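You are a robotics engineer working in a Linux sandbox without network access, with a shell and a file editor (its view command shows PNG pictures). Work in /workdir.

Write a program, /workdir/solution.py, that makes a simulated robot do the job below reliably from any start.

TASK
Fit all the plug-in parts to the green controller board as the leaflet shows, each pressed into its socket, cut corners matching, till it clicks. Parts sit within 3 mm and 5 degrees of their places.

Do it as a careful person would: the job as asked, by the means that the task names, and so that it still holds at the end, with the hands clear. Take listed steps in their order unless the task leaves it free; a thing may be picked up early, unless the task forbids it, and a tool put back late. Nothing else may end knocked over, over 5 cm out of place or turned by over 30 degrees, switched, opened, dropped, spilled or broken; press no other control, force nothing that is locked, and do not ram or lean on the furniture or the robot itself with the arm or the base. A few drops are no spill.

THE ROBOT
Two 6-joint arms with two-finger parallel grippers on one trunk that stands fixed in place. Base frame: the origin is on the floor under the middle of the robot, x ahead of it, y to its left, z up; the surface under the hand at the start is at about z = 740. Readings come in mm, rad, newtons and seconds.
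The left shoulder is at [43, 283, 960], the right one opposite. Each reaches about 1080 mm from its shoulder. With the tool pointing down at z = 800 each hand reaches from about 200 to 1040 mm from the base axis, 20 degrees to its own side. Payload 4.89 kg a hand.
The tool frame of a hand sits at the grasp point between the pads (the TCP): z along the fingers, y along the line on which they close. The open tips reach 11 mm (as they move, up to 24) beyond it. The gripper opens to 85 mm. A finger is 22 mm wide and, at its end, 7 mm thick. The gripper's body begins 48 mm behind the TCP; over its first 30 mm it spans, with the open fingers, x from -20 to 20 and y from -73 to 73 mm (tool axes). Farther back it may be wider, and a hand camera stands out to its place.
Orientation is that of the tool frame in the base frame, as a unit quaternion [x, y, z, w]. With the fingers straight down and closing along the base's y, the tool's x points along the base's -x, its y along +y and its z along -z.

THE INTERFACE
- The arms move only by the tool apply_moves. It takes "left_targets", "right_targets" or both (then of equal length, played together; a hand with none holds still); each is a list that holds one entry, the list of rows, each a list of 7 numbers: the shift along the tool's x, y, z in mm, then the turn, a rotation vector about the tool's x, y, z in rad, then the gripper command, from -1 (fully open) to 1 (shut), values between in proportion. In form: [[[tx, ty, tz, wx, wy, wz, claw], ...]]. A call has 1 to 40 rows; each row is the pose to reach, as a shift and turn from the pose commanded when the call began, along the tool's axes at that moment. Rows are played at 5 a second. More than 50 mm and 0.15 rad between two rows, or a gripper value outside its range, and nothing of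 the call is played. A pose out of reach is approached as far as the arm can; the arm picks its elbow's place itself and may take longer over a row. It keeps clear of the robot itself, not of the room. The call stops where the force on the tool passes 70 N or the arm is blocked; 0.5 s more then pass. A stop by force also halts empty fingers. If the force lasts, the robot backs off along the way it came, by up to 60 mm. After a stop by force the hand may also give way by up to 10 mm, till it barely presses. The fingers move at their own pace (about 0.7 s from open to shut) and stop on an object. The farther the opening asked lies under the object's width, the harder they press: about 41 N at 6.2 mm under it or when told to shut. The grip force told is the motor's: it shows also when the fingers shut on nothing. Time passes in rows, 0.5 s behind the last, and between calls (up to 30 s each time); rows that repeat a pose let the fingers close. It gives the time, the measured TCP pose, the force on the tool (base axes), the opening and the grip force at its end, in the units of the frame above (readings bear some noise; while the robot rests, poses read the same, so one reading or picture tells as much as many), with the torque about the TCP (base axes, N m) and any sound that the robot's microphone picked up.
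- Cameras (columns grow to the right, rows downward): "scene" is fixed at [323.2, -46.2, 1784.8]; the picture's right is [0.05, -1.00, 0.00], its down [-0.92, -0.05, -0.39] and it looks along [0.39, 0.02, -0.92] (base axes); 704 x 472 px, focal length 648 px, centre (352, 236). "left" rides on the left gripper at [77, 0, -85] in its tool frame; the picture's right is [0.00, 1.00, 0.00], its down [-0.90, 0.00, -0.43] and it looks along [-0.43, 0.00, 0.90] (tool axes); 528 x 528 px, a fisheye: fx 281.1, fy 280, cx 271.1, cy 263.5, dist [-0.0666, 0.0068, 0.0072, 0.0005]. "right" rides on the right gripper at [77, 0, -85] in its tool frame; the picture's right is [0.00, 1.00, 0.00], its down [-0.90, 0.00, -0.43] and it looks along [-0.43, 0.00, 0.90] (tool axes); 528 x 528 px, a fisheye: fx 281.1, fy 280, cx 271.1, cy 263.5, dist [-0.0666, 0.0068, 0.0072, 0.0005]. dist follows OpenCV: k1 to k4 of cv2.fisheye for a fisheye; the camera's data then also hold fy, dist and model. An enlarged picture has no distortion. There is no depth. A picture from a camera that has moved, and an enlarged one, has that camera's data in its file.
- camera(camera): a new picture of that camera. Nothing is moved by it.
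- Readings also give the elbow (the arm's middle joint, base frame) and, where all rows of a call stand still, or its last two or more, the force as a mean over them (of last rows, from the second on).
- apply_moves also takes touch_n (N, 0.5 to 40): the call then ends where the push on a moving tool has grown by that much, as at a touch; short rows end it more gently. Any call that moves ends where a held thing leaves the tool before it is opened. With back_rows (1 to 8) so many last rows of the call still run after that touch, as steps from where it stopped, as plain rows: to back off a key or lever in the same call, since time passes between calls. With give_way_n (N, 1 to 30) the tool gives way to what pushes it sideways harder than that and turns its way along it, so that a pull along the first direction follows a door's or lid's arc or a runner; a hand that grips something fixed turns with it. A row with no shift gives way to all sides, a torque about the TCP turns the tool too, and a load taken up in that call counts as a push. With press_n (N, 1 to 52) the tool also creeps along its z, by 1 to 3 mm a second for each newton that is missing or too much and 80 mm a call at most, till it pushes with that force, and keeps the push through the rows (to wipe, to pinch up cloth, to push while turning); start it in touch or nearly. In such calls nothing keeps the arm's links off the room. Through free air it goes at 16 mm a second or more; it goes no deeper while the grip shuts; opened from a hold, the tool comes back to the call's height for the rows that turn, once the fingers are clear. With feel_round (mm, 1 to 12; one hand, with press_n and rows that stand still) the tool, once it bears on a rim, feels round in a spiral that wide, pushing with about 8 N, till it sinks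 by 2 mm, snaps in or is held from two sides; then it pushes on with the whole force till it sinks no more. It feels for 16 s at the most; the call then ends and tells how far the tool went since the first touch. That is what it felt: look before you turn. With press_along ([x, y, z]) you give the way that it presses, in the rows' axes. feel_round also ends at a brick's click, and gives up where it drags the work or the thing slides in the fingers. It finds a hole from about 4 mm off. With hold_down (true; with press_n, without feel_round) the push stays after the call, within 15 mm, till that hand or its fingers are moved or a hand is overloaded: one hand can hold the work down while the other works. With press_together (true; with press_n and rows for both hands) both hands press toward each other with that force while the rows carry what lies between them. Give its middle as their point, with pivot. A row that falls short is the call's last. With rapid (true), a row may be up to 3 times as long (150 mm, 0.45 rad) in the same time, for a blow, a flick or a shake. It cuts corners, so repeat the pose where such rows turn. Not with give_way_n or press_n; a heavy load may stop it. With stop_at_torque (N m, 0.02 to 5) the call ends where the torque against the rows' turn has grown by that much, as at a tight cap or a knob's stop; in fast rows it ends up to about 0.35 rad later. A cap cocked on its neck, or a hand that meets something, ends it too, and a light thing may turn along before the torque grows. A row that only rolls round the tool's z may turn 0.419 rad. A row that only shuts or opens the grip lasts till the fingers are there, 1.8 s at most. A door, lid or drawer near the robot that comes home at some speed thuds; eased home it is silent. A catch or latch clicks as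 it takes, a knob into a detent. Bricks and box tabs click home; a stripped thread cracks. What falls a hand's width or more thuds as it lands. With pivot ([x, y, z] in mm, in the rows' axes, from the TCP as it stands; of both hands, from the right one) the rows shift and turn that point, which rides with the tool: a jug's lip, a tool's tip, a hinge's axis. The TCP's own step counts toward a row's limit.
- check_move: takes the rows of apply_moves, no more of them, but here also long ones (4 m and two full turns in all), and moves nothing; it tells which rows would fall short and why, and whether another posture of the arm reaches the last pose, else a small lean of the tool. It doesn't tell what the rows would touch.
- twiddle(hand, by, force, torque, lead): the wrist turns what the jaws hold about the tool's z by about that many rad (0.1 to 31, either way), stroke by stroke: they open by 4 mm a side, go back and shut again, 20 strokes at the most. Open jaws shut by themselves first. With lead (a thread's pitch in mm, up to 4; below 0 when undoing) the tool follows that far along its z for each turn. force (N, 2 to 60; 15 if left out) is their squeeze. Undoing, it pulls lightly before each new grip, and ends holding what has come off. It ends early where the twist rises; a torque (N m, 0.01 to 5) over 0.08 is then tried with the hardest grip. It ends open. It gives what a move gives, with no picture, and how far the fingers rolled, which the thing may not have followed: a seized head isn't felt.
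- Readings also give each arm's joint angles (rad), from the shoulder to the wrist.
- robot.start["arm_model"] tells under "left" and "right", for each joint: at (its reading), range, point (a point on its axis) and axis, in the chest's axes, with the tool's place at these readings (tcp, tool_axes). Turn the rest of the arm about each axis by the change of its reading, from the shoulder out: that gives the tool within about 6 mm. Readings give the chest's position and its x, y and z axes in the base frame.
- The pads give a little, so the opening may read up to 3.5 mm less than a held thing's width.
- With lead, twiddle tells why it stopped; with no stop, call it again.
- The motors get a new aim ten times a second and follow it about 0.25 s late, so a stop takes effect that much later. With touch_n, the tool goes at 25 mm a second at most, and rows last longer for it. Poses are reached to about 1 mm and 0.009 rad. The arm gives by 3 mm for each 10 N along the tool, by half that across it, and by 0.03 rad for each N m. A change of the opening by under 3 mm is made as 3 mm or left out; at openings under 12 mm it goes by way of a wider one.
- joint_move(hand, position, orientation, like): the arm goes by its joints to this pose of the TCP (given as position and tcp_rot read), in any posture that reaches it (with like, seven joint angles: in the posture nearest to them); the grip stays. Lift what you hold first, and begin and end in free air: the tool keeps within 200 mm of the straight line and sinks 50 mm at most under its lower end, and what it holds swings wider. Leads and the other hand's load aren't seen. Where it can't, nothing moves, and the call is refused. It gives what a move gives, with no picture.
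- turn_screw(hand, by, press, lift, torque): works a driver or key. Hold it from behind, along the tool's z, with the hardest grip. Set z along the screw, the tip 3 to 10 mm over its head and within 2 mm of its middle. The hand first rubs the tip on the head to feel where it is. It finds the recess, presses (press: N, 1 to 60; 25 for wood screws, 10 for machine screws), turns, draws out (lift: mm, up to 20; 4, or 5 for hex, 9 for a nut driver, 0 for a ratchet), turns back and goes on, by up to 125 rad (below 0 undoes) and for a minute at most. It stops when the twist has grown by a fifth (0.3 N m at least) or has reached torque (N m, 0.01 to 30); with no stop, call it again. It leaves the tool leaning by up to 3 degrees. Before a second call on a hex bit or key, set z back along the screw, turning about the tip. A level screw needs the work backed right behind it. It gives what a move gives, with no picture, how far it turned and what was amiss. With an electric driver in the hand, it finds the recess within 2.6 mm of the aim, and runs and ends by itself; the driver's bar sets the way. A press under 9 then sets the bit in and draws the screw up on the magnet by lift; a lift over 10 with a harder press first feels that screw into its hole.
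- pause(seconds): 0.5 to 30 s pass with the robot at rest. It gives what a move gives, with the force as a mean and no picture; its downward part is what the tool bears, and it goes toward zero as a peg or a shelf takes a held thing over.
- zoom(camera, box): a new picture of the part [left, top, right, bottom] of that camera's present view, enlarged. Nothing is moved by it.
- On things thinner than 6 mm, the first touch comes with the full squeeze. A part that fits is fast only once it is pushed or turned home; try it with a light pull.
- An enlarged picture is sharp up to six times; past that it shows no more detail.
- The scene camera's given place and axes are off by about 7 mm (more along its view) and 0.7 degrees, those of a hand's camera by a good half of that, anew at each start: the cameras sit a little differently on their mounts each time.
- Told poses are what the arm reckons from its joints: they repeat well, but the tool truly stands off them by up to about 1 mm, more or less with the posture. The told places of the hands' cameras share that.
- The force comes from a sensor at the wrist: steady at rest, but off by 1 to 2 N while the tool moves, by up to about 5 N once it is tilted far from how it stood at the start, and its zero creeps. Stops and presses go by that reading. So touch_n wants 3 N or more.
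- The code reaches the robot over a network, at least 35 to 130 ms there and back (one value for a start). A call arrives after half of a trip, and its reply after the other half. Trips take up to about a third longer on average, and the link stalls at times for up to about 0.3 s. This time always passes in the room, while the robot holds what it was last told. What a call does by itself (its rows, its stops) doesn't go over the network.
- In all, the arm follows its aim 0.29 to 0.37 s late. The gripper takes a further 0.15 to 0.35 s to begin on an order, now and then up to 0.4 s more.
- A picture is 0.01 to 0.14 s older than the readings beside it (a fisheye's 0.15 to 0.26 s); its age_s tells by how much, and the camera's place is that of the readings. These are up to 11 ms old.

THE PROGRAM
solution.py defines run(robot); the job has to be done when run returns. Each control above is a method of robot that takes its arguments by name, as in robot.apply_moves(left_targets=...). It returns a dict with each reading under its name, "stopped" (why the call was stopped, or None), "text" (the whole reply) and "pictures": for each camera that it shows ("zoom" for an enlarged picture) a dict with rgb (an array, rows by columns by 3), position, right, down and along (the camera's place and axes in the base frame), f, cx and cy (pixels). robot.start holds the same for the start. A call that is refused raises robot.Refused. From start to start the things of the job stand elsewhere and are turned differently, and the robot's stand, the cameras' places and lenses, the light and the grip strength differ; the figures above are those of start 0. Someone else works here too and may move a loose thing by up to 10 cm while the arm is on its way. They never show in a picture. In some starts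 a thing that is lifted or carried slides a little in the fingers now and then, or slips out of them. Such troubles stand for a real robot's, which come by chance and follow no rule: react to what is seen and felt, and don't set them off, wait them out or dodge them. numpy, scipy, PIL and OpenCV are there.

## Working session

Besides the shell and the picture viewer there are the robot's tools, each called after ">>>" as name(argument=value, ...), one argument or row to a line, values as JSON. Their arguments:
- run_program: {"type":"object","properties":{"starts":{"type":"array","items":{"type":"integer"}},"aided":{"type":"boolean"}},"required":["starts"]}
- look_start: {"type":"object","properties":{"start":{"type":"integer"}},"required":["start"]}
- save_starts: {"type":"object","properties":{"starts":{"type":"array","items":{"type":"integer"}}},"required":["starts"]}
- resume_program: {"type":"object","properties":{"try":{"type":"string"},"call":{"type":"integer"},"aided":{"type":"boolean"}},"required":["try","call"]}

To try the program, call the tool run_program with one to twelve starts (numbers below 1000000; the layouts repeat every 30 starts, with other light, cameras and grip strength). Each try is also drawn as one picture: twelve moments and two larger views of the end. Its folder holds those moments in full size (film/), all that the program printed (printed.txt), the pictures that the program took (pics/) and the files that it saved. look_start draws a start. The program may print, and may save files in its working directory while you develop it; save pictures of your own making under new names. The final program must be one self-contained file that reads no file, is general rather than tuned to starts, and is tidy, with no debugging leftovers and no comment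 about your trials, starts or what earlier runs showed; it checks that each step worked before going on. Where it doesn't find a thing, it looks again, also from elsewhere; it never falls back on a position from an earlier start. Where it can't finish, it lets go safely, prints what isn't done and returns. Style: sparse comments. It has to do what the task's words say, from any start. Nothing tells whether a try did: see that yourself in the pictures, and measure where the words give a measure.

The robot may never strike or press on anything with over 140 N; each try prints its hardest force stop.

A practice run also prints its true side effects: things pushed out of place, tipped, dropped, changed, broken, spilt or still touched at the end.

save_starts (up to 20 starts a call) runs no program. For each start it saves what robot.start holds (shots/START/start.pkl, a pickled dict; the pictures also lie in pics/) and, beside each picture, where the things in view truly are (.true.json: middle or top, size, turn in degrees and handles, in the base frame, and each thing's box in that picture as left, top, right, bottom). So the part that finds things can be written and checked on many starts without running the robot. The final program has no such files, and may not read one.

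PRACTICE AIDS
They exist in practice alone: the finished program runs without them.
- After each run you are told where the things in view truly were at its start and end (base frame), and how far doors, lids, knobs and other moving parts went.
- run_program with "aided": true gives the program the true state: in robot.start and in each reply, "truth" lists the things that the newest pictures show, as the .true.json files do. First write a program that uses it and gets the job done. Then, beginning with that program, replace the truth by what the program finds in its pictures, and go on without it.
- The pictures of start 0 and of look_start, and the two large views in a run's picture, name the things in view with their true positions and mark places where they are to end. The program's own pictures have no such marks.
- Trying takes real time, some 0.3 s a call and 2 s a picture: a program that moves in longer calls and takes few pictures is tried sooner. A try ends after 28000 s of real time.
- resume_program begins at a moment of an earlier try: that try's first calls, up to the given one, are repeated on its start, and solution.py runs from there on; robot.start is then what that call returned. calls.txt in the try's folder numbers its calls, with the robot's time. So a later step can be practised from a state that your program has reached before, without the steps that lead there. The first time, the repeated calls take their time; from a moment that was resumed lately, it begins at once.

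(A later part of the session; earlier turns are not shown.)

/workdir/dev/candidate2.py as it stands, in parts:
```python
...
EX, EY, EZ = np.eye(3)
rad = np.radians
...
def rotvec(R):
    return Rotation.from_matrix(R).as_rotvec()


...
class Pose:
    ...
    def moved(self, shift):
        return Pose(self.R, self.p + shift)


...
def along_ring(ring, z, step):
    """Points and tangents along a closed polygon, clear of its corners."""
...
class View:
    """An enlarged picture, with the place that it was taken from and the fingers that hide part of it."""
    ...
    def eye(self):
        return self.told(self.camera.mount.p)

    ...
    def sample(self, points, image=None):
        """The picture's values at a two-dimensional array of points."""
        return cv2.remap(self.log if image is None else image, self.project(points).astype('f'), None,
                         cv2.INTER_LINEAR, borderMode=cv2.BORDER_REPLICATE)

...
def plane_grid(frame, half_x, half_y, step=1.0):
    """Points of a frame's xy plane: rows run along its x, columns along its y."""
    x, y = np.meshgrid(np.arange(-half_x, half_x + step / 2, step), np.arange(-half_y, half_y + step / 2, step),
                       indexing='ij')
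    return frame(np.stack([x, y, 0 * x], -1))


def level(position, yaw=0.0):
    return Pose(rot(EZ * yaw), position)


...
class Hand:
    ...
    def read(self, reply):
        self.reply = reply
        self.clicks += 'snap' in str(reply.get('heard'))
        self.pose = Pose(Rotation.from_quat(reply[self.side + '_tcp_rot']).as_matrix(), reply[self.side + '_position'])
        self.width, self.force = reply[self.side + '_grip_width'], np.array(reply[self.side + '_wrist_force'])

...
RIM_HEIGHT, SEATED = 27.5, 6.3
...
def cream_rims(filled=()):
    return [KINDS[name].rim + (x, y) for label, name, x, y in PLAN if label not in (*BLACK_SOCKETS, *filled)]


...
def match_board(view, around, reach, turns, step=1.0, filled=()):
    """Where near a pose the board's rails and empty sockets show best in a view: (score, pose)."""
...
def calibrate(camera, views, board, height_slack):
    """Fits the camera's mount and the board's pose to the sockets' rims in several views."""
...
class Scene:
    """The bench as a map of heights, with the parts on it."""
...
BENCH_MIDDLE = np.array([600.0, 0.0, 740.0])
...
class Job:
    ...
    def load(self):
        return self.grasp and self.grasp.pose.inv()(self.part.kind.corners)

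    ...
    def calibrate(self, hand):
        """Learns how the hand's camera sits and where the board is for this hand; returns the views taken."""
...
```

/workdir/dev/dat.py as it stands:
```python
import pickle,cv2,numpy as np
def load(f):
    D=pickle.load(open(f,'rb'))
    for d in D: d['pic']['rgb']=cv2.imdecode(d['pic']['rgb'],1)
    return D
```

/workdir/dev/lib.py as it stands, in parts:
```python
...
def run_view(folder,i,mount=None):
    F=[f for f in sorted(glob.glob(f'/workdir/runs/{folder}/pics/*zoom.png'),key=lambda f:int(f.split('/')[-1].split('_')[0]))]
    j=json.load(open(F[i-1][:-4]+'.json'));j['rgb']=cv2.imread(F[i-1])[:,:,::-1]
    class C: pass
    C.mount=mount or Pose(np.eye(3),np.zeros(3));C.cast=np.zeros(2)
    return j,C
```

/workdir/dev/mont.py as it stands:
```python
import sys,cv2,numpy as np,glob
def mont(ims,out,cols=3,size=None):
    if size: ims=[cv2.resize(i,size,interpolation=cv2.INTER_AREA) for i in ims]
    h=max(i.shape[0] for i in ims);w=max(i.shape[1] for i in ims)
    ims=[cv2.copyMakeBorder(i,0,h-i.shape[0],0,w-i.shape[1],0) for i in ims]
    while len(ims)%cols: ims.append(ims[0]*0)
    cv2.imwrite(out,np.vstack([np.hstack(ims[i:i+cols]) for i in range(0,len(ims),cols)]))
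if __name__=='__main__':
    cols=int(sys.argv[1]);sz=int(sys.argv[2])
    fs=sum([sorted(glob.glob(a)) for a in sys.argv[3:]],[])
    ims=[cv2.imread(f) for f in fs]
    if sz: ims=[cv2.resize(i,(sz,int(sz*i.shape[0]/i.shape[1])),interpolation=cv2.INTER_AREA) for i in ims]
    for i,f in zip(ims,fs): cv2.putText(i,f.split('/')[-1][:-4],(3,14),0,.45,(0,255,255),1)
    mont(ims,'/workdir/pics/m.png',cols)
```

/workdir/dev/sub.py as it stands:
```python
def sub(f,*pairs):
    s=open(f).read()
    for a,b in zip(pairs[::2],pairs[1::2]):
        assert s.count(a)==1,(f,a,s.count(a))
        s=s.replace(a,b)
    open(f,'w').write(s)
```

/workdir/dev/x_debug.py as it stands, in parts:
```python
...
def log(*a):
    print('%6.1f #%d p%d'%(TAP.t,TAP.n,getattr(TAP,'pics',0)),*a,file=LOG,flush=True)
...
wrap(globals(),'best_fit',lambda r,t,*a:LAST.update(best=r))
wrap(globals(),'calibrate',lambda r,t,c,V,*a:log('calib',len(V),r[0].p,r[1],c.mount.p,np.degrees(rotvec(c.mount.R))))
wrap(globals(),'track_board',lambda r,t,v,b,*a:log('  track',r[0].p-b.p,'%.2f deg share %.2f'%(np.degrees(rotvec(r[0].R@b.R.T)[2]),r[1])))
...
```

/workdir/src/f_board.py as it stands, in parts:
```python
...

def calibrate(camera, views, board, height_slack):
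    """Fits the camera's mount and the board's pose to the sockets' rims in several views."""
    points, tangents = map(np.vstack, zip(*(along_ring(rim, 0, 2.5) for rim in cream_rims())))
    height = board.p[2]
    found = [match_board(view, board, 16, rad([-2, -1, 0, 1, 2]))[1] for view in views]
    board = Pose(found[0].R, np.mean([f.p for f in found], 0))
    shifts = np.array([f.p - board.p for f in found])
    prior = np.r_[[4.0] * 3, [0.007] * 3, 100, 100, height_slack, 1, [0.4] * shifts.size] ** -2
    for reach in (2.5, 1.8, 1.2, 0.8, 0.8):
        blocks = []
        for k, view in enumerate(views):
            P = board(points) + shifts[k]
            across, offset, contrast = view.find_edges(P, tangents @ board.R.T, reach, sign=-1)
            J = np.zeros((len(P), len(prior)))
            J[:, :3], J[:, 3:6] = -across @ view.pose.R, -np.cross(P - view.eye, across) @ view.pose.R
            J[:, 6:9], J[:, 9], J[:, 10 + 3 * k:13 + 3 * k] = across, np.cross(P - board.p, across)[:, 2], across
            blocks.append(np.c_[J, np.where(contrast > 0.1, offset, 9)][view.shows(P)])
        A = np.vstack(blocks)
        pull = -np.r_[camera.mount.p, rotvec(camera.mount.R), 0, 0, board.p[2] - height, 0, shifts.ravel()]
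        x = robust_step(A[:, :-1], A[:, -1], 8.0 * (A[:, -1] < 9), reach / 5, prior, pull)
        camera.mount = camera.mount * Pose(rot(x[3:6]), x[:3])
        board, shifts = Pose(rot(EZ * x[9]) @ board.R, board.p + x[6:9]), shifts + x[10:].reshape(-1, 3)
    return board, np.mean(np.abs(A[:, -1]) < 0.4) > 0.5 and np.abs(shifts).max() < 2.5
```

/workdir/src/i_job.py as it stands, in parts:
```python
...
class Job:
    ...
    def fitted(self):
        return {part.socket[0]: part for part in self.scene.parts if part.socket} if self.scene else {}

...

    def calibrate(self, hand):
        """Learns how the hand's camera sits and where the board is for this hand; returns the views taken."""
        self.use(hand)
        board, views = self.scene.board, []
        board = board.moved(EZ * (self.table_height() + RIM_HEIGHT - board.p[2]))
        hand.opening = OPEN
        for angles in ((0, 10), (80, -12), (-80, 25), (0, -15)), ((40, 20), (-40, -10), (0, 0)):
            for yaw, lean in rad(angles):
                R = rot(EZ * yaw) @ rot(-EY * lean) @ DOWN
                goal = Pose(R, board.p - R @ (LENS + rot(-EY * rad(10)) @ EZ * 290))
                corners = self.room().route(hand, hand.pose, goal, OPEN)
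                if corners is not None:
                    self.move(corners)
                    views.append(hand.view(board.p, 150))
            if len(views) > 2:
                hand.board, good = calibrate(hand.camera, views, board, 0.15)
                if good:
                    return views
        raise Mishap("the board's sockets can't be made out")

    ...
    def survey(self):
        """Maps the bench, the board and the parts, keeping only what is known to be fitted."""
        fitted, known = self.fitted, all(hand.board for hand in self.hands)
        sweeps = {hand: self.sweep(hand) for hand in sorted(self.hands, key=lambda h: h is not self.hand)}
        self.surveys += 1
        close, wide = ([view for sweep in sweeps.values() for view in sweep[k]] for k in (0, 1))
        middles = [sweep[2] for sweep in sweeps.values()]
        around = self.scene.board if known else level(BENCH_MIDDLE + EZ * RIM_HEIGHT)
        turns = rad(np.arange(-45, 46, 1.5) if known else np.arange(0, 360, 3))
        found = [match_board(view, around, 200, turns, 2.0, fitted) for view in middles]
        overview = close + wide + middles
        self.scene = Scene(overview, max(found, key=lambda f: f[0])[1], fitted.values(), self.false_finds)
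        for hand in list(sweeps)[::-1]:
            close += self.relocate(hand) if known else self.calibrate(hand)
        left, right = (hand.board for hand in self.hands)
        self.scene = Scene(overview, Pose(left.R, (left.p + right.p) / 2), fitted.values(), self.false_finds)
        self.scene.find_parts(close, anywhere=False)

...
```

View /workdir/pics/m.png

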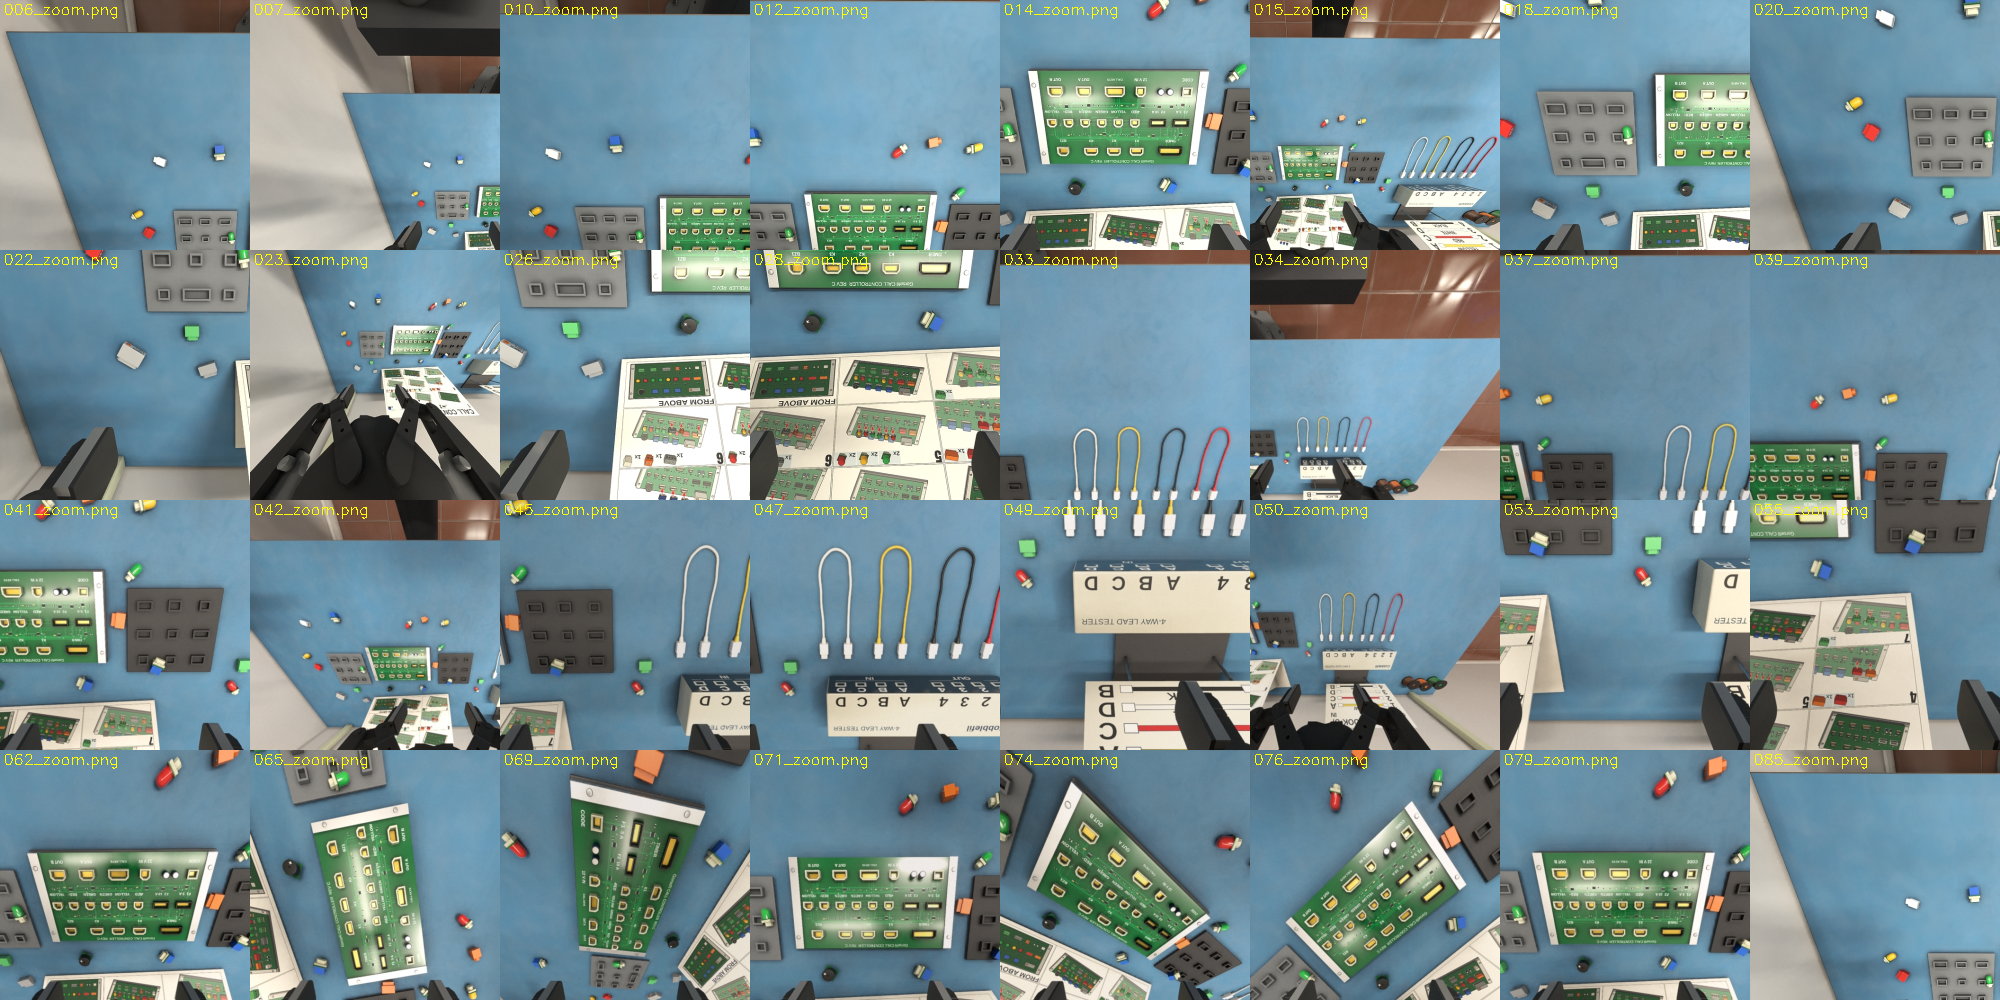

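View /workdir/runs/041_start24/film.png

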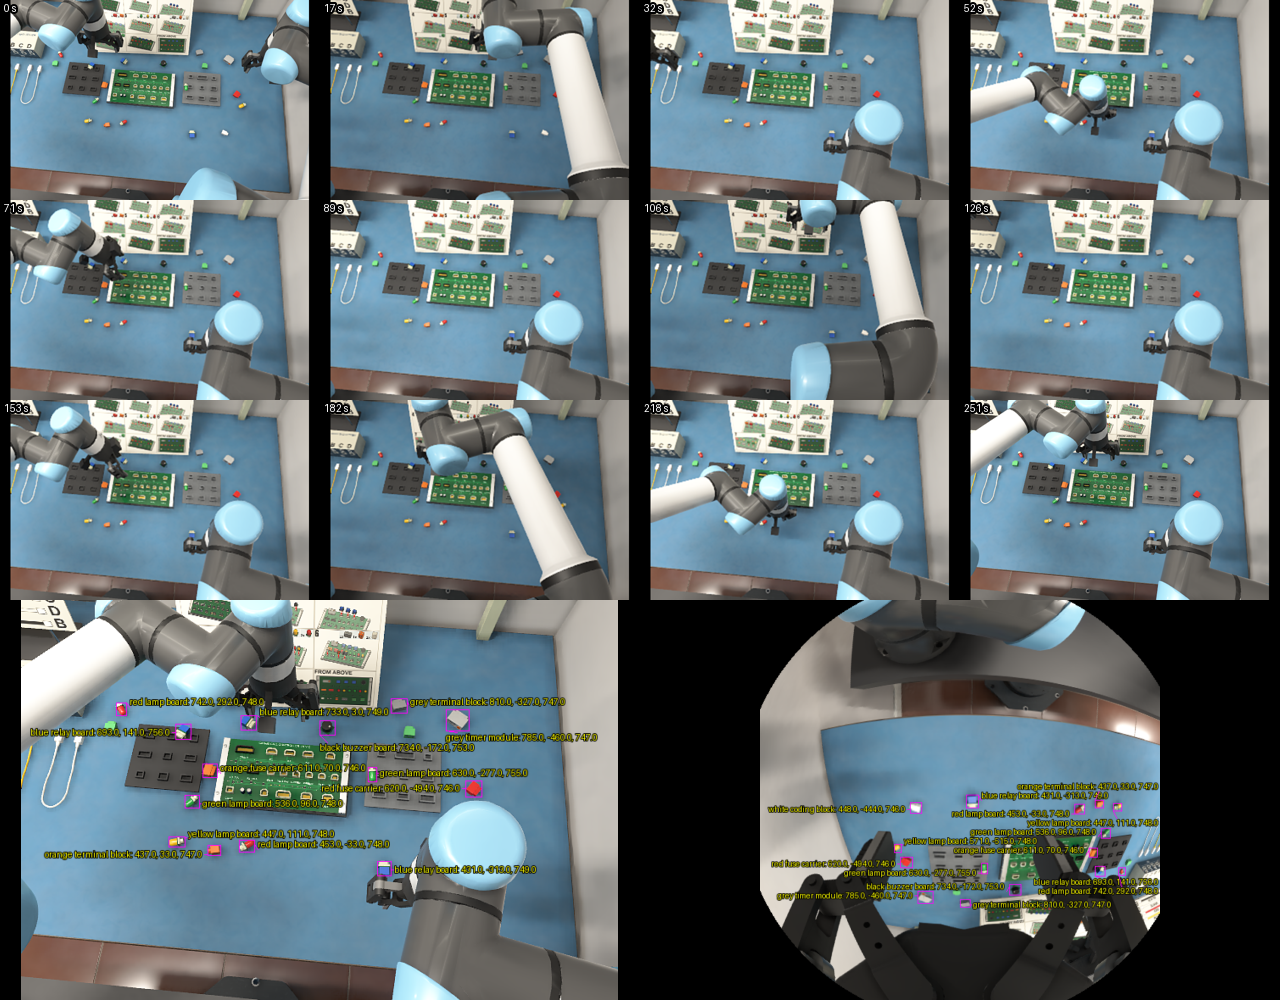

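```bash
cd /workdir; export OMP_NUM_THREADS=1 OPENBLAS_NUM_THREADS=1; cat > dev/t24.py <<'E'
from lib import *
class Cam:
    def __init__(s): s.mount=Pose(np.eye(3),np.zeros(3));s.cast=np.zeros(2)
def pic(folder,i): return run_view(folder,i)[0]
f='041_start24'
for first in (1,32,63):
    C=Cam()
    for k in (6,18):
        v=View(pic(f,first+k-1),C)
        sc,b=match_board(v,level(BENCH_MIDDLE+EZ*RIM_HEIGHT),200,rad(np.arange(0,360,3)),2.0)
        print('middle',sc,b.p,np.degrees(rotvec(b.R))[2])
    V=[View(pic(f,first+24+k),C) for k in range(7)]
    for v in V:
        sc,q=match_board(v,b,16,rad([-2,-1,0,1,2]));print('  ',round(sc,3),q.p,np.degrees(rotvec(q.R))[2])
    for n in (4,7):
        C.mount=Pose(np.eye(3),np.zeros(3))
        q,ok=calibrate(C,V[:n],b,0.15);print(n,q.p,ok,C.mount.p,np.degrees(rotvec(C.mount.R)))
E
cd dev; python3 t24.py
```

```text
middle 0.1237027496099472 [612.  -90.  767.5] -90.00000000000003
middle 0.0920509472489357 [612.  -86.  767.5] -90.00000000000003
   0.029 [621.  -84.  767.5] -89.0
   0.03 [603.  -81.  767.5] -90.00000000000003
   0.038 [597.  -97.  767.5] -90.00000000000003
   0.03 [622.  -84.  767.5] -89.0
   0.043 [615.  -87.  767.5] -90.00000000000003
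   0.035 [619.  -84.  767.5] -89.0
   0.032 [621.  -84.  767.5] -89.0
4 [602.9  -84.18 767.38] False [  0.71 -18.91  -0.55] [-0.77  0.06  0.07]
7 [607.91 -89.12 767.31] False [ -2.09 -13.33   0.89] [-0.5  -0.3   0.27]
middle 0.12375260889530182 [612.  -90.  767.5] -90.00000000000003
middle 0.08922859281301498 [610.  -86.  767.5] -90.00000000000003
   0.029 [621.  -84.  767.5] -89.0
   0.03 [603.  -80.  767.5] -90.00000000000003
   0.037 [597.  -97.  767.5] -90.00000000000003
   0.032 [622.  -84.  767.5] -89.0
   0.044 [615.  -87.  767.5] -90.00000000000003
   0.033 [619.  -84.  767.5] -89.0
   0.032 [621.  -84.  767.5] -89.0
4 [603.06 -83.59 767.39] False [  2.08 -15.71   0.8 ] [-0.2  -0.03  0.01]
7 [606.76 -88.42 767.24] False [ -0.57 -13.88   0.37] [-0.47 -0.33 -0.  ]
middle 0.1483832597732544 [612.  -90.  767.5] -90.00000000000003
middle 0.09880214184522629 [610.  -88.  767.5] -90.00000000000003
   0.03 [621.  -84.  767.5] -89.0
   0.031 [603.  -81.  767.5] -90.00000000000003
   0.037 [597.  -97.  767.5] -90.00000000000003
   0.033 [622.  -84.  767.5] -89.0
   0.043 [615.  -87.  767.5] -90.00000000000003
   0.033 [619.  -84.  767.5] -89.0
   0.031 [621.  -84.  767.5] -89.0
4 [602.99 -83.38 767.37] False [  1.57 -18.36  -0.82] [-0.65  0.03 -0.03]
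7 [607.65 -88.14 767.27] False [ -0.23 -13.07   0.76] [-0.39 -0.35  0.09]
```

```bash
cd /workdir/dev; export OMP_NUM_THREADS=1 OPENBLAS_NUM_THREADS=1; cat > t24b.py <<'E'
from lib import *
class Cam:
    def __init__(s): s.mount=Pose(np.eye(3),np.zeros(3));s.cast=np.zeros(2)
def pic(folder,i): return run_view(folder,i)[0]
ims=[]
for f,b in (('041_start24',(612,-88,767.5)),('041_start26',(612,10,767.5))):
    C=Cam();b=level(b,-np.pi/2)
    for k in (0,3):
        v=View(pic(f,25+k-(f[-1]=='6' and k==3)),C)
        g=plane_grid(b,150,90,.35)
        im=np.clip(np.exp(v.sample(g))-20,0,255).astype('uint8')[:,:,::-1].transpose(1,0,2)[::-1].copy()
        for rim in cream_rims():
            cv2.polylines(im,[np.c_[(rim[:,0]+150)/.35,(90-rim[:,1])/.35].astype(int)],True,(255,0,255),1)
        ims.append(im)
mont(ims,'../pics/m.png',2)
E
python3 t24b.py
```

```text
(no output)
```

View /workdir/pics/m.png

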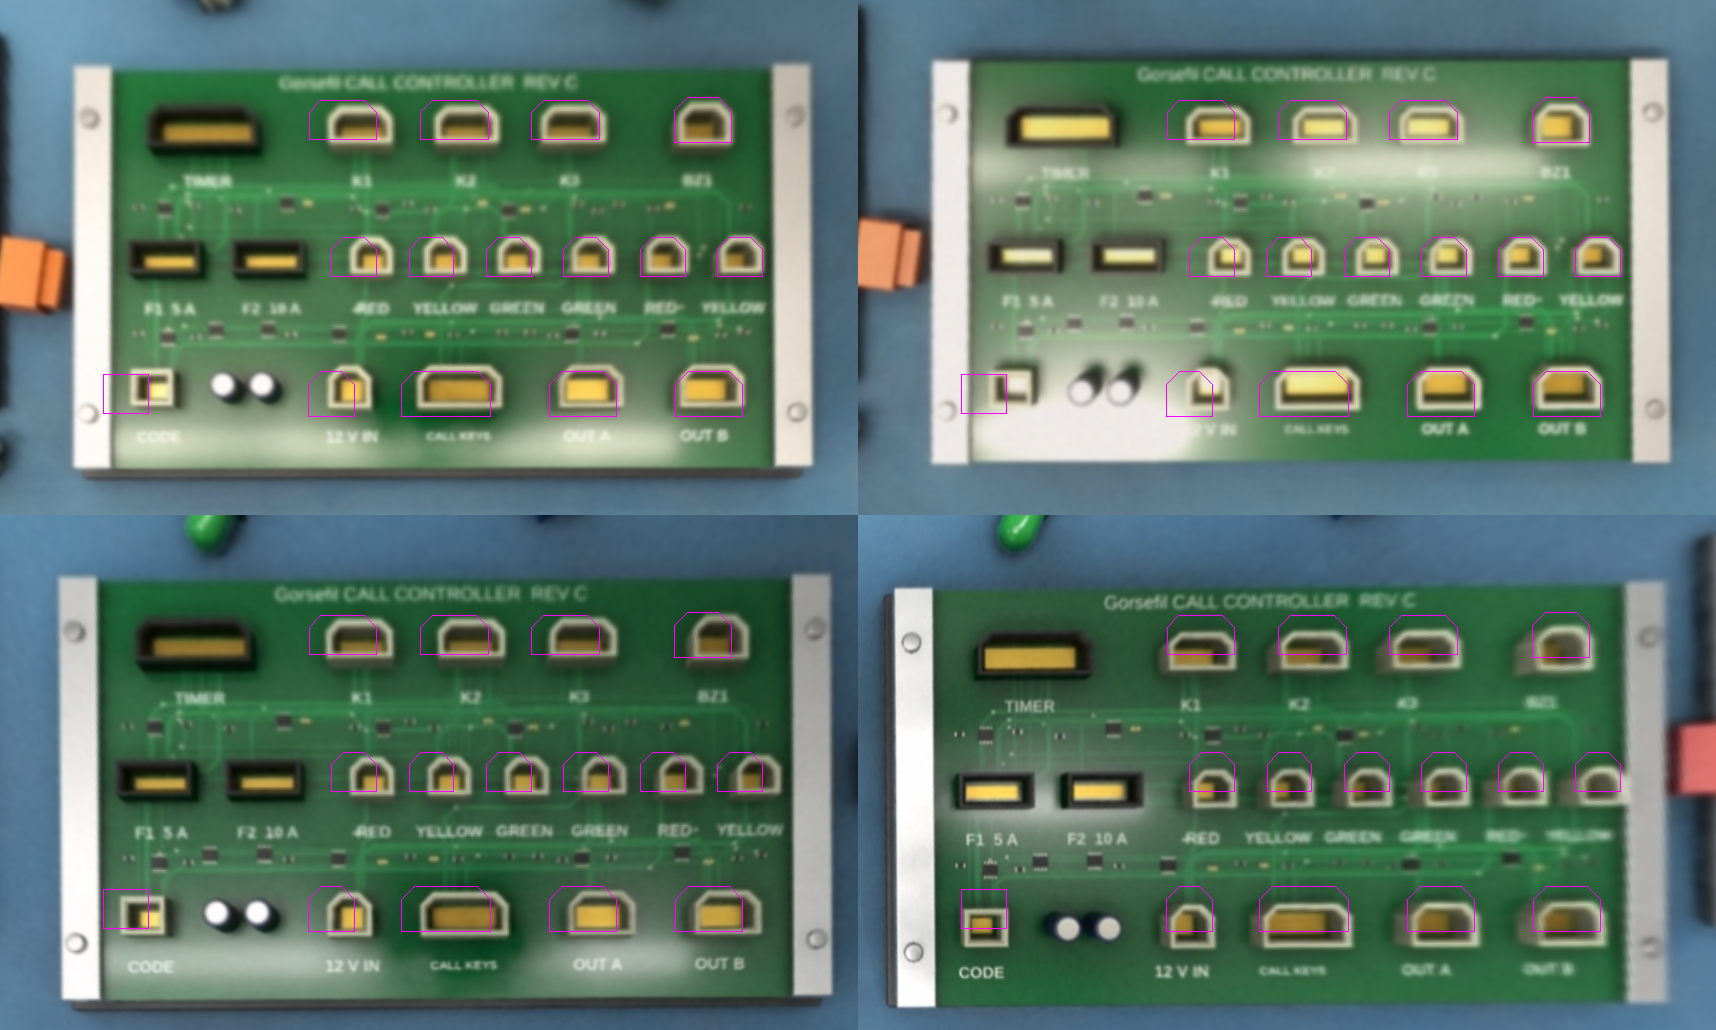

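```bash
cd /workdir/dev; export OMP_NUM_THREADS=1 OPENBLAS_NUM_THREADS=1; python3 - <<'E'
import re,glob,numpy as np
np.set_printoptions(precision=2,suppress=True,linewidth=170)
A={}
for f in sorted(glob.glob('../runs/*/log.txt')):
    L=open(f).read();s=f.split('start')[1].split('/')[0]
    for side,(n,b,ok,p,r) in zip(re.findall(r'table (\w+) ',L),re.findall(r'calib (\d+) \[([^\]]*)\] (\w+) \[([^\]]*)\] \[([^\]]*)\]',L)):
        A[s,side]=np.array((p+' '+r).split(),float)
M=np.array(list(A.values()));print(len(M),M.std(0),np.abs(M).max(0));print(np.sort(M[:,2]))
E
cat > t24c.py <<'E'
from lib import *
class Cam:
    def __init__(s): s.mount=Pose(np.eye(3),np.zeros(3));s.cast=np.zeros(2)
def pic(folder,i): return run_view(folder,i)[0]
f='041_start24';C=Cam();b=level([612,-90,767.5],-np.pi/2)
V=[View(pic(f,25+k),C) for k in range(7)]
for z in range(-24,25,4):
    C.mount=Pose(np.eye(3),EZ*z);t=time.time()
    print(z,np.array([match_board(v,b,16,rad([-2,-1,0,1,2]))[0] for v in V])*100,time.time()-t)
C.mount=Pose(np.eye(3),EZ*-12)
q,ok=calibrate(C,V[:4],b,0.15);print(q.p,ok,C.mount.p,np.degrees(rotvec(C.mount.R)))
E
python3 t24c.py
```

```text
48 [2.53 2.41 4.26 0.27 0.22 0.17] [ 7.3  5.8 10.   0.6  0.5  0.5]
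[-9.  -6.7 -5.7 -5.3 -5.2 -4.5 -3.6 -3.5 -3.5 -3.5 -3.2 -3.  -3.  -2.8 -2.6 -1.5 -1.5 -1.4 -1.2 -1.2 -1.2 -0.9 -0.6 -0.6 -0.   0.8  1.3  1.3  1.4  1.4  2.   2.7  2.7
  3.   3.1  3.2  3.3  3.5  4.   4.3  4.8  5.1  5.1  6.   7.8  7.9  9.6 10. ]
-24 [11.86  5.51 11.24  6.51 13.91  6.52  8.17] 0.2746617794036865
-20 [16.01  9.53 13.82  9.38 15.4  11.76 13.48] 0.2767605781555176
-16 [15.46 12.07 14.68 13.11 14.82 14.21 15.05] 0.26898932456970215
-12 [12.16 10.71 14.03 11.28 12.8  11.69 11.95] 0.2649083137512207
-8 [ 8.78  7.18 10.13  7.66 10.12  7.6   7.76] 0.27013587951660156
-4 [5.29 4.08 5.86 4.34 7.12 4.33 4.51] 0.2709341049194336
0 [2.89 3.03 3.85 3.01 4.29 3.45 3.16] 0.2600827217102051
4 [4.12 4.33 3.99 4.64 3.59 4.73 4.47] 0.2721419334411621
8 [4.35 4.43 3.68 4.53 3.92 4.43 4.58] 0.2726438045501709
12 [3.57 3.   3.87 3.05 3.84 2.73 3.77] 0.2725870609283447
16 [2.84 2.47 4.52 3.13 3.56 3.08 2.65] 0.25792932510375977
20 [3.09 2.29 3.45 2.9  3.47 3.07 2.87] 0.264695405960083
24 [2.67 2.78 3.18 3.03 3.21 2.69 2.37] 0.24503469467163086
[610.56 -89.44 767.5 ] True [  3.38  -0.44 -12.73] [-0.38 -0.04  0.18]
```

```bash
cd /workdir; export OMP_NUM_THREADS=1 OPENBLAS_NUM_THREADS=1; PYTHONPATH=dev python3 - <<'E'
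from sub import sub
sub('src/f_board.py','''def calibrate(camera, views, board, height_slack):
    """Fits the camera's mount and the board's pose to the sockets' rims in several views."""
    points, tangents = map(np.vstack, zip(*(along_ring(rim, 0, 2.5) for rim in cream_rims())))
    height = board.p[2]
    found = [match_board(view, board, 16, rad([-2, -1, 0, 1, 2]))[1] for view in views]
    board = Pose(found[0].R, np.mean([f.p for f in found], 0))
    shifts = np.array([f.p - board.p for f in found])
    prior = np.r_[[4.0] * 3, [0.007] * 3, 100, 100, height_slack, 1, [0.4] * shifts.size] ** -2
''','''def calibrate(camera, views, board):
    """Fits the camera's mount and the board's pose to the sockets' rims in several views; returns that pose, or None."""
    def matches(depth):
        camera.mount = level(EZ * depth)
        return [match_board(view, board, 28, rad([-2, -1, 0, 1, 2])) for view in views]

    points, tangents = map(np.vstack, zip(*(along_ring(rim, 0, 2.5) for rim in cream_rims())))
    height = board.p[2]
    depth = max(range(-24, 25, 4), key=lambda d: sum(score for score, _ in matches(d)))
    found = [pose for _, pose in matches(depth)]
    board = Pose(found[0].R, np.mean([f.p for f in found], 0))
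    shifts = np.array([f.p - board.p for f in found])
    prior = np.r_[4, 4, 7, [0.007] * 3, 100, 100, 0.15, 1, [0.4] * shifts.size] ** -2
''',
'''    return board, np.mean(np.abs(A[:, -1]) < 0.4) > 0.5 and np.abs(shifts).max() < 2.5
''','''    if np.mean(np.abs(A[:, -1]) < 0.4) > 0.5 and np.abs(shifts).max() < 2.5:
        return board
    camera.mount = level(np.zeros(3))
    return None
''')
sub('src/i_job.py','''            if len(views) > 2:
                hand.board, good = calibrate(hand.camera, views, board, 0.15)
                if good:
                    return views
''','''            hand.board = calibrate(hand.camera, views, board) if len(views) > 2 else None
            if hand.board:
                return views
''',
'''        found = [match_board(view, around, 200, turns, 2.0, fitted) for view in middles]
        overview = close + wide + middles
        self.scene = Scene(overview, max(found, key=lambda f: f[0])[1], fitted.values(), self.false_finds)
''','''        found = [match_board(view, around.moved(EZ * dz), 200, turns, 2.0, fitted)
                 for view in middles for dz in ((0,) if known else (-12, 0, 12))]
        board, overview = max(found, key=lambda f: f[0])[1], close + wide + middles
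        self.scene = Scene(overview, board.moved(EZ * (around.p[2] - board.p[2])), fitted.values(), self.false_finds)
''')
sub('dev/x_debug.py',"log('calib',len(V),r[0].p,r[1],","log('calib',len(V),r and r.p,bool(r),")
E
cat > dev/t24d.py <<'E'
from lib import *
import inspect
src=open('/workdir/src/f_board.py').read()
exec(src[src.index('def calibrate'):].replace("    if np.mean(np.abs(A[:, -1]) < 0.4)","    global INFO;INFO=(depth,np.mean(np.abs(A[:, -1]) < 0.4),np.abs(shifts).max(),np.abs(x[:3]).max())\n    if np.mean(np.abs(A[:, -1]) < 0.4)"))
class Cam:
    def __init__(s): s.mount=Pose(np.eye(3),np.zeros(3));s.cast=np.zeros(2)
def pic(folder,i): return run_view(folder,i)[0]
for f in sys.argv[1:]:
    f=f.split('/')[-1];C=Cam();around=level(BENCH_MIDDLE+EZ*RIM_HEIGHT)
    found=[match_board(View(pic(f,k),C),around.moved(EZ*dz),200,rad(np.arange(0,360,3)),2.0) for k in (6,18) for dz in (-12,0,12)]
    b=max(found,key=lambda f:f[0])[1];b=b.moved(EZ*(767.5-b.p[2]))
    print(f,b.p[:2],'%.0f'%np.degrees(rotvec(b.R))[2],np.array([100*s for s,_ in found]).round(),end=' ')
    P=[pic(f,25+k) for k in range(8)]
    n=1+next(k for k in range(1,8) if abs(P[k]['right'][1])>.97 and P[k]['along'][0]*P[0]['along'][0]>0 and abs(P[k]['along'][0]-P[0]['along'][0])>.2)
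    C=Cam();q=calibrate(C,[View(p,C) for p in P[:n]],b)
    print(n,q and q.p-b.p,C.mount.p,np.array(INFO),flush=True)
E
cd dev; python3 t24d.py ../runs/03[1-5]_* ../runs/041_*
```

```text
031_start30 [662.  10.] -90 [14. 15.  9. 15. 15.  8.] 4 [ 0.66 -0.95  0.  ] [-1.72  2.79 -0.55] [-4.    0.94  0.14  0.  ]
031_start31 [564. -96.] -90 [14. 13.  7. 14. 16. 11.] 4 [-1.35  5.1   0.01] [ 1.2   1.74 -0.92] [-4.    0.88  0.2   0.01]
031_start32 [666.   6.] -90 [12. 14.  8. 15. 15.  8.] 4 [-5.42  3.85 -0.  ] [-0.46 -2.46 -0.95] [-4.    0.85  0.24  0.01]
031_start9 [562.  10.] -90 [11. 13.  8. 12. 15.  9.] 4 [ 0.87 -0.16 -0.  ] [-1.81  0.19  1.96] [0.   0.92 0.29 0.02]
032_start10 [714.   8.] -90 [15. 17. 11. 11. 17. 15.] Traceback (most recent call last):
  File "/workdir/dev/t24d.py", line 14, in <module>
    n=1+next(k for k in range(1,8) if abs(P[k]['right'][1])>.97 and P[k]['along'][0]*P[0]['along'][0]>0 and abs(P[k]['along'][0]-P[0]['along'][0])>.2)
        ~~~~^^^^^^^^^^^^^^^^^^^^^^^^^^^^^^^^^^^^^^^^^^^^^^^^^^^^^^^^^^^^^^^^^^^^^^^^^^^^^^^^^^^^^^^^^^^^^^^^^^^^^^^^^^^^^^^^^^^^^^^^^^^^^^^^^^^^^^^^^^
StopIteration
```

>>> save_starts(
  starts=[300,301,302,303,304,305,306,307,308,309,310,311,312,313,314,315,316,317,318,319],
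)

```text
shots/300: start.pkl, pics/000_scene.true.json, pics/000_right.true.json, pics/000_left.true.json
shots/301: start.pkl, pics/000_scene.true.json, pics/000_right.true.json, pics/000_left.true.json
shots/302: start.pkl, pics/000_scene.true.json, pics/000_right.true.json, pics/000_left.true.json
shots/303: start.pkl, pics/000_scene.true.json, pics/000_right.true.json, pics/000_left.true.json
shots/304: start.pkl, pics/000_scene.true.json, pics/000_right.true.json, pics/000_left.true.json
shots/305: start.pkl, pics/000_scene.true.json, pics/000_right.true.json, pics/000_left.true.json
shots/306: start.pkl, pics/000_scene.true.json, pics/000_right.true.json, pics/000_left.true.json
shots/307: start.pkl, pics/000_scene.true.json, pics/000_right.true.json, pics/000_left.true.json
shots/308: start.pkl, pics/000_scene.true.json, pics/000_right.true.json, pics/000_left.true.json
shots/309: start.pkl, pics/000_scene.true.json, pics/000_right.true.json, pics/000_left.true.json
shots/310: start.pkl, pics/000_scene.true.json, pics/000_right.true.json, pics/000_left.true.json
shots/311: start.pkl, pics/000_scene.true.json, pics/000_right.true.json, pics/000_left.true.json
shots/312: start.pkl, pics/000_scene.true.json, pics/000_right.true.json, pics/000_left.true.json
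shots/313: start.pkl, pics/000_scene.true.json, pics/000_right.true.json, pics/000_left.true.json
shots/314: start.pkl, pics/000_scene.true.json, pics/000_right.true.json, pics/000_left.true.json
shots/315: start.pkl, pics/000_scene.true.json, pics/000_right.true.json, pics/000_left.true.json
shots/316: start.pkl, pics/000_scene.true.json, pics/000_right.true.json, pics/000_left.true.json
shots/317: start.pkl, pics/000_scene.true.json, pics/000_right.true.json, pics/000_left.true.json
shots/318: start.pkl, pics/000_scene.true.json, pics/000_right.true.json, pics/000_left.true.json
shots/319: start.pkl, pics/000_scene.true.json, pics/000_right.true.json, pics/000_left.true.json
```

```bash
cd /workdir/dev; export OMP_NUM_THREADS=1 OPENBLAS_NUM_THREADS=1; python3 - <<'E'
s=open('t24d.py').read()
a=s.index("    P=[pic(f,25+k)")
s=s[:a]+'''    P=[pic(f,25+k) for k in range(9)]
    n=next((k for k in range(1,8) if np.allclose(P[k]['along'],P[0]['along'],atol=.05) and np.allclose(P[k]['right'],P[0]['right'],atol=.05)),7)
    m=next((k for k in range(n,9) if abs(P[k]['f']/P[n]['f']-1)>.5 or np.linalg.norm(np.array(P[k]['position'])-b.p)>310 or np.linalg.norm(np.array(P[k]['position'])-b.p)<270),9)
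    for Q in P[:n],P[n:min(m,n+4)]:
        if len(Q)<3: continue
        C=Cam();q=calibrate(C,[View(p,C) for p in Q],b)
        print('|',len(Q),q and (q.p-b.p)[:2].round(),'%.0f'%C.mount.p[2],np.array(INFO[1:3]),end=' ')
    print(flush=True)
'''
open('t24d.py','w').write(s)
E
python3 t24d.py ../runs/03[1-5]_* ../runs/041_*
```

```text
031_start30 [662.  10.] -90 [14. 15.  9. 15. 15.  8.] | 4 [ 1. -1.] -1 [0.94 0.14] | 4 [-1. -0.] 1 [0.92 0.4 ] 
031_start31 [564. -96.] -90 [14. 13.  7. 14. 16. 11.] | 4 [-1.  5.] -1 [0.88 0.2 ] | 4 [-3.  5.] -3 [0.87 0.29] 
031_start32 [666.   6.] -90 [12. 14.  8. 15. 15.  8.] | 4 [-5.  4.] -1 [0.85 0.24] | 4 [-3.  4.] 2 [0.98 0.36] 
031_start9 [562.  10.] -90 [11. 13.  8. 12. 15.  9.] | 4 [ 1. -0.] 2 [0.92 0.29] | 4 [-1.  1.] 0 [0.87 0.34] 
032_start10 [714.   8.] -90 [15. 17. 11. 11. 17. 15.] | 3 [-2.  1.] 8 [0.9 0.1] | 3 [-2.  2.] 1 [0.94 0.1 ] 
032_start11 [560.  12.] -90 [ 6. 10. 10. 10. 13.  9.] | 4 [ 1. -3.] 5 [0.82 0.41] | 4 [ 2. -2.] 10 [0.89 0.25] 
032_start12 [612. -98.] -90 [14. 13.  7. 14. 15.  9.] | 4 [-0.  7.] -1 [0.89 0.21] | 4 [0. 8.] -3 [0.96 0.22] 
032_start13 [612.   6.] -90 [13. 12.  7.  9. 14. 12.] | 4 [0. 4.] 8 [0.97 0.43] | 4 [-1.  4.] -1 [0.96 0.23] 
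033_start10 [714.   8.] -90 [15. 17. 11. 11. 17. 16.] | 3 [-2.  1.] 8 [0.91 0.18] | 3 [-2.  2.] 1 [0.94 0.12] 
033_start14 [616.  10.] -90 [10. 14. 10. 13. 15.  9.] | 4 [-3.  1.] 1 [0.78 0.27] | 4 [-5. -1.] 5 [0.97 0.18] 
033_start15 [718. -96.] -90 [18. 15.  8. 11. 17. 17.] | 3 [-5.  5.] 10 [0.94 0.23] | 4 [-7.  5.] -5 [0.91 0.35] 
033_start16 [662. -40.] -90 [13. 16. 11. 17. 14.  6.] | 3 [ 0. -1.] -3 [0.88 0.12] | 4 [-1. -0.] 5 [0.96 0.23] 
034_start17 [706.  14.] -90 [15. 17. 11. 17. 15.  8.] | 3 [ 5. -5.] -3 [0.97 0.23] | 3 [ 6. -3.] 3 [0.81 0.05] 
034_start18 [714. -38.] -90 [14. 17. 12. 14. 18. 13.] | 3 [-1. -2.] 3 [0.94 0.11] | 3 [-2. -2.] 4 [0.87 0.19] 
034_start19 [614.  10.] -90 [14. 11.  6. 13. 14.  8.] | 4 [-2. -1.] -1 [0.67 0.22] | 4 [-2.  0.] -5 [0.87 0.27] 
034_start37 [616.   2.] -90 [10. 13. 10. 11. 15. 12.] | 4 [-4.  7.] 5 [0.88 0.21] | 4 [-4.  9.] 3 [0.94 0.2 ] 
035_start20 [560. -46.] -90 [ 9. 14. 10. 16. 13.  5.] | 4 [1. 6.] -4 [0.98 0.33] | 4 [2. 7.] 7 [0.97 0.39] 
035_start21 [560. -42.] -90 [14. 10.  5. 15. 12.  5.] | 4 [1. 2.] -4 [0.98 0.19] | 4 [2. 1.] -5 [0.95 0.24] 
035_start22 [556. -44.] -90 [ 9. 12.  8. 12. 15. 10.] | 4 [8. 3.] 5 [0.71 0.3 ] | 4 [6. 4.] 6 [0.75 0.31] 
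035_start23 [614.   6.] -90 [13. 13.  8. 14. 14.  7.] | 4 [-3.  4.] -1 [0.91 0.25] | 4 [-1.  4.] -0 [0.96 0.22] 
041_start24 [614. -92.] -90 [13. 12.  7. 15.  9.  4.] | 7 [-3.  3.] -13 [0.88 0.43] 
041_start25 [668.   8.] -90 [16. 14.  8. 14. 15.  8.] | 4 [-6.  3.] 1 [0.98 0.13] | 4 [-5.  1.] -4 [0.96 0.24] 
041_start26 [612.   4.] -90 [14. 12.  6. 13. 15.  8.] | 4 [-0.  5.] 2 [0.97 0.16] | 4 [-0.  6.] -4 [0.77 0.33] 
041_start27 [610.  12.] -90 [10. 15. 13. 15.  9.  5.] | 7 [ 1. -1.] -11 [0.97 0.29] 
```

```bash
cd /workdir; export OMP_NUM_THREADS=1 OPENBLAS_NUM_THREADS=1; python3 - <<'E'
import pickle,json
s=pickle.load(open('shots/300/start.pkl','rb'));print({k:v for k,v in s['pictures']['left'].items() if k!='rgb'})
print(open('shots/300/pics/000_left.true.json').read()[:700])
E
du -sh shots runs; df -h . | tail -1
```

```text
{'position': array([ 428.3,  241.2, 1125.7]), 'right': array([ 0.0013,  1.    , -0.0031]), 'down': array([9.026e-01, 2.000e-04, 4.306e-01]), 'along': array([ 0.4306, -0.0034, -0.9026]), 'f': 281.1, 'cx': 271.1, 'cy': 263.5, 'fy': 280.0, 'dist': array([-0.0666,  0.0068,  0.0072,  0.0005]), 'model': 'fisheye', 'age_s': 0.205}
{"time_s": 0.0, "things": [{"name": "grey timer module", "centre": [713.0, -334.0, 752.0], "size": [40.0, 15.0, 33.0], "yaw": 10.0, "tilt": 106, "foot_top_z": [740.0, 764.0], "box": [24, 292, 38, 311]}, {"name": "blue relay board", "centre": [724.0, -433.0, 749.0], "size": [25.0, 19.0, 28.0], "yaw": 115.0, "tilt": 96, "foot_top_z": [738.0, 760.0], "box": [10, 295, 20, 308]}, {"name": "blue relay board", "centre": [485.0, 152.0, 749.0], "size": [25.0, 19.0, 28.0], "yaw": -9.0, "tilt": 96, "foot_top_z": [738.0, 760.0], "box": [192, 174, 216, 193]}, {"name": "blue relay board", "centre": [802.0, 235.0, 749.0], "size": [25.0,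 19.0, 28.0], "yaw": -24.0, "tilt": 96, "foot_top_z": [738.0, 760.0], "
113M	shots
4.1G	runs
/dev/vda        252G  5.9G   76G   8% /
```

>>> save_starts(
  starts=[320,321,322,323,324,325,326,327,330,331,332,333,334,335,336,337,338,339,340,341],
)

```text
shots/320: start.pkl, pics/000_scene.true.json, pics/000_right.true.json, pics/000_left.true.json
shots/321: start.pkl, pics/000_scene.true.json, pics/000_right.true.json, pics/000_left.true.json
shots/322: start.pkl, pics/000_scene.true.json, pics/000_right.true.json, pics/000_left.true.json
shots/323: start.pkl, pics/000_scene.true.json, pics/000_right.true.json, pics/000_left.true.json
shots/324: start.pkl, pics/000_scene.true.json, pics/000_right.true.json, pics/000_left.true.json
shots/325: start.pkl, pics/000_scene.true.json, pics/000_right.true.json, pics/000_left.true.json
shots/326: start.pkl, pics/000_scene.true.json, pics/000_right.true.json, pics/000_left.true.json
shots/327: start.pkl, pics/000_scene.true.json, pics/000_right.true.json, pics/000_left.true.json
shots/330: start.pkl, pics/000_scene.true.json, pics/000_right.true.json, pics/000_left.true.json
shots/331: start.pkl, pics/000_scene.true.json, pics/000_right.true.json, pics/000_left.true.json
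shots/332: start.pkl, pics/000_scene.true.json, pics/000_right.true.json, pics/000_left.true.json
shots/333: start.pkl, pics/000_scene.true.json, pics/000_right.true.json, pics/000_left.true.json
shots/334: start.pkl, pics/000_scene.true.json, pics/000_right.true.json, pics/000_left.true.json
shots/335: start.pkl, pics/000_scene.true.json, pics/000_right.true.json, pics/000_left.true.json
shots/336: start.pkl, pics/000_scene.true.json, pics/000_right.true.json, pics/000_left.true.json
shots/337: start.pkl, pics/000_scene.true.json, pics/000_right.true.json, pics/000_left.true.json
shots/338: start.pkl, pics/000_scene.true.json, pics/000_right.true.json, pics/000_left.true.json
shots/339: start.pkl, pics/000_scene.true.json, pics/000_right.true.json, pics/000_left.true.json
shots/340: start.pkl, pics/000_scene.true.json, pics/000_right.true.json, pics/000_left.true.json
shots/341: start.pkl, pics/000_scene.true.json, pics/000_right.true.json, pics/000_left.true.json
```

>>> save_starts(
  starts=[342,343,344,345,346,347,348,349,350,351,352,353,354,355,356,357,360,361,362,363],
)

```text
shots/342: start.pkl, pics/000_scene.true.json, pics/000_right.true.json, pics/000_left.true.json
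shots/343: start.pkl, pics/000_scene.true.json, pics/000_right.true.json, pics/000_left.true.json
shots/344: start.pkl, pics/000_scene.true.json, pics/000_right.true.json, pics/000_left.true.json
shots/345: start.pkl, pics/000_scene.true.json, pics/000_right.true.json, pics/000_left.true.json
shots/346: start.pkl, pics/000_scene.true.json, pics/000_right.true.json, pics/000_left.true.json
shots/347: start.pkl, pics/000_scene.true.json, pics/000_right.true.json, pics/000_left.true.json
shots/348: start.pkl, pics/000_scene.true.json, pics/000_right.true.json, pics/000_left.true.json
shots/349: start.pkl, pics/000_scene.true.json, pics/000_right.true.json, pics/000_left.true.json
shots/350: start.pkl, pics/000_scene.true.json, pics/000_right.true.json, pics/000_left.true.json
shots/351: start.pkl, pics/000_scene.true.json, pics/000_right.true.json, pics/000_left.true.json
shots/352: start.pkl, pics/000_scene.true.json, pics/000_right.true.json, pics/000_left.true.json
shots/353: start.pkl, pics/000_scene.true.json, pics/000_right.true.json, pics/000_left.true.json
shots/354: start.pkl, pics/000_scene.true.json, pics/000_right.true.json, pics/000_left.true.json
shots/355: start.pkl, pics/000_scene.true.json, pics/000_right.true.json, pics/000_left.true.json
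shots/356: start.pkl, pics/000_scene.true.json, pics/000_right.true.json, pics/000_left.true.json
shots/357: start.pkl, pics/000_scene.true.json, pics/000_right.true.json, pics/000_left.true.json
shots/360: start.pkl, pics/000_scene.true.json, pics/000_right.true.json, pics/000_left.true.json
shots/361: start.pkl, pics/000_scene.true.json, pics/000_right.true.json, pics/000_left.true.json
shots/362: start.pkl, pics/000_scene.true.json, pics/000_right.true.json, pics/000_left.true.json
shots/363: start.pkl, pics/000_scene.true.json, pics/000_right.true.json, pics/000_left.true.json
```

>>> save_starts(
  starts=[364,365,366,367,368,369,370,371,372,373,374,375,376,377,378,379,380,381,382,383],
)

```text
shots/364: start.pkl, pics/000_scene.true.json, pics/000_right.true.json, pics/000_left.true.json
shots/365: start.pkl, pics/000_scene.true.json, pics/000_right.true.json, pics/000_left.true.json
shots/366: start.pkl, pics/000_scene.true.json, pics/000_right.true.json, pics/000_left.true.json
shots/367: start.pkl, pics/000_scene.true.json, pics/000_right.true.json, pics/000_left.true.json
shots/368: start.pkl, pics/000_scene.true.json, pics/000_right.true.json, pics/000_left.true.json
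shots/369: start.pkl, pics/000_scene.true.json, pics/000_right.true.json, pics/000_left.true.json
shots/370: start.pkl, pics/000_scene.true.json, pics/000_right.true.json, pics/000_left.true.json
shots/371: start.pkl, pics/000_scene.true.json, pics/000_right.true.json, pics/000_left.true.json
shots/372: start.pkl, pics/000_scene.true.json, pics/000_right.true.json, pics/000_left.true.json
shots/373: start.pkl, pics/000_scene.true.json, pics/000_right.true.json, pics/000_left.true.json
shots/374: start.pkl, pics/000_scene.true.json, pics/000_right.true.json, pics/000_left.true.json
shots/375: start.pkl, pics/000_scene.true.json, pics/000_right.true.json, pics/000_left.true.json
shots/376: start.pkl, pics/000_scene.true.json, pics/000_right.true.json, pics/000_left.true.json
shots/377: start.pkl, pics/000_scene.true.json, pics/000_right.true.json, pics/000_left.true.json
shots/378: start.pkl, pics/000_scene.true.json, pics/000_right.true.json, pics/000_left.true.json
shots/379: start.pkl, pics/000_scene.true.json, pics/000_right.true.json, pics/000_left.true.json
shots/380: start.pkl, pics/000_scene.true.json, pics/000_right.true.json, pics/000_left.true.json
shots/381: start.pkl, pics/000_scene.true.json, pics/000_right.true.json, pics/000_left.true.json
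shots/382: start.pkl, pics/000_scene.true.json, pics/000_right.true.json, pics/000_left.true.json
shots/383: start.pkl, pics/000_scene.true.json, pics/000_right.true.json, pics/000_left.true.json
```

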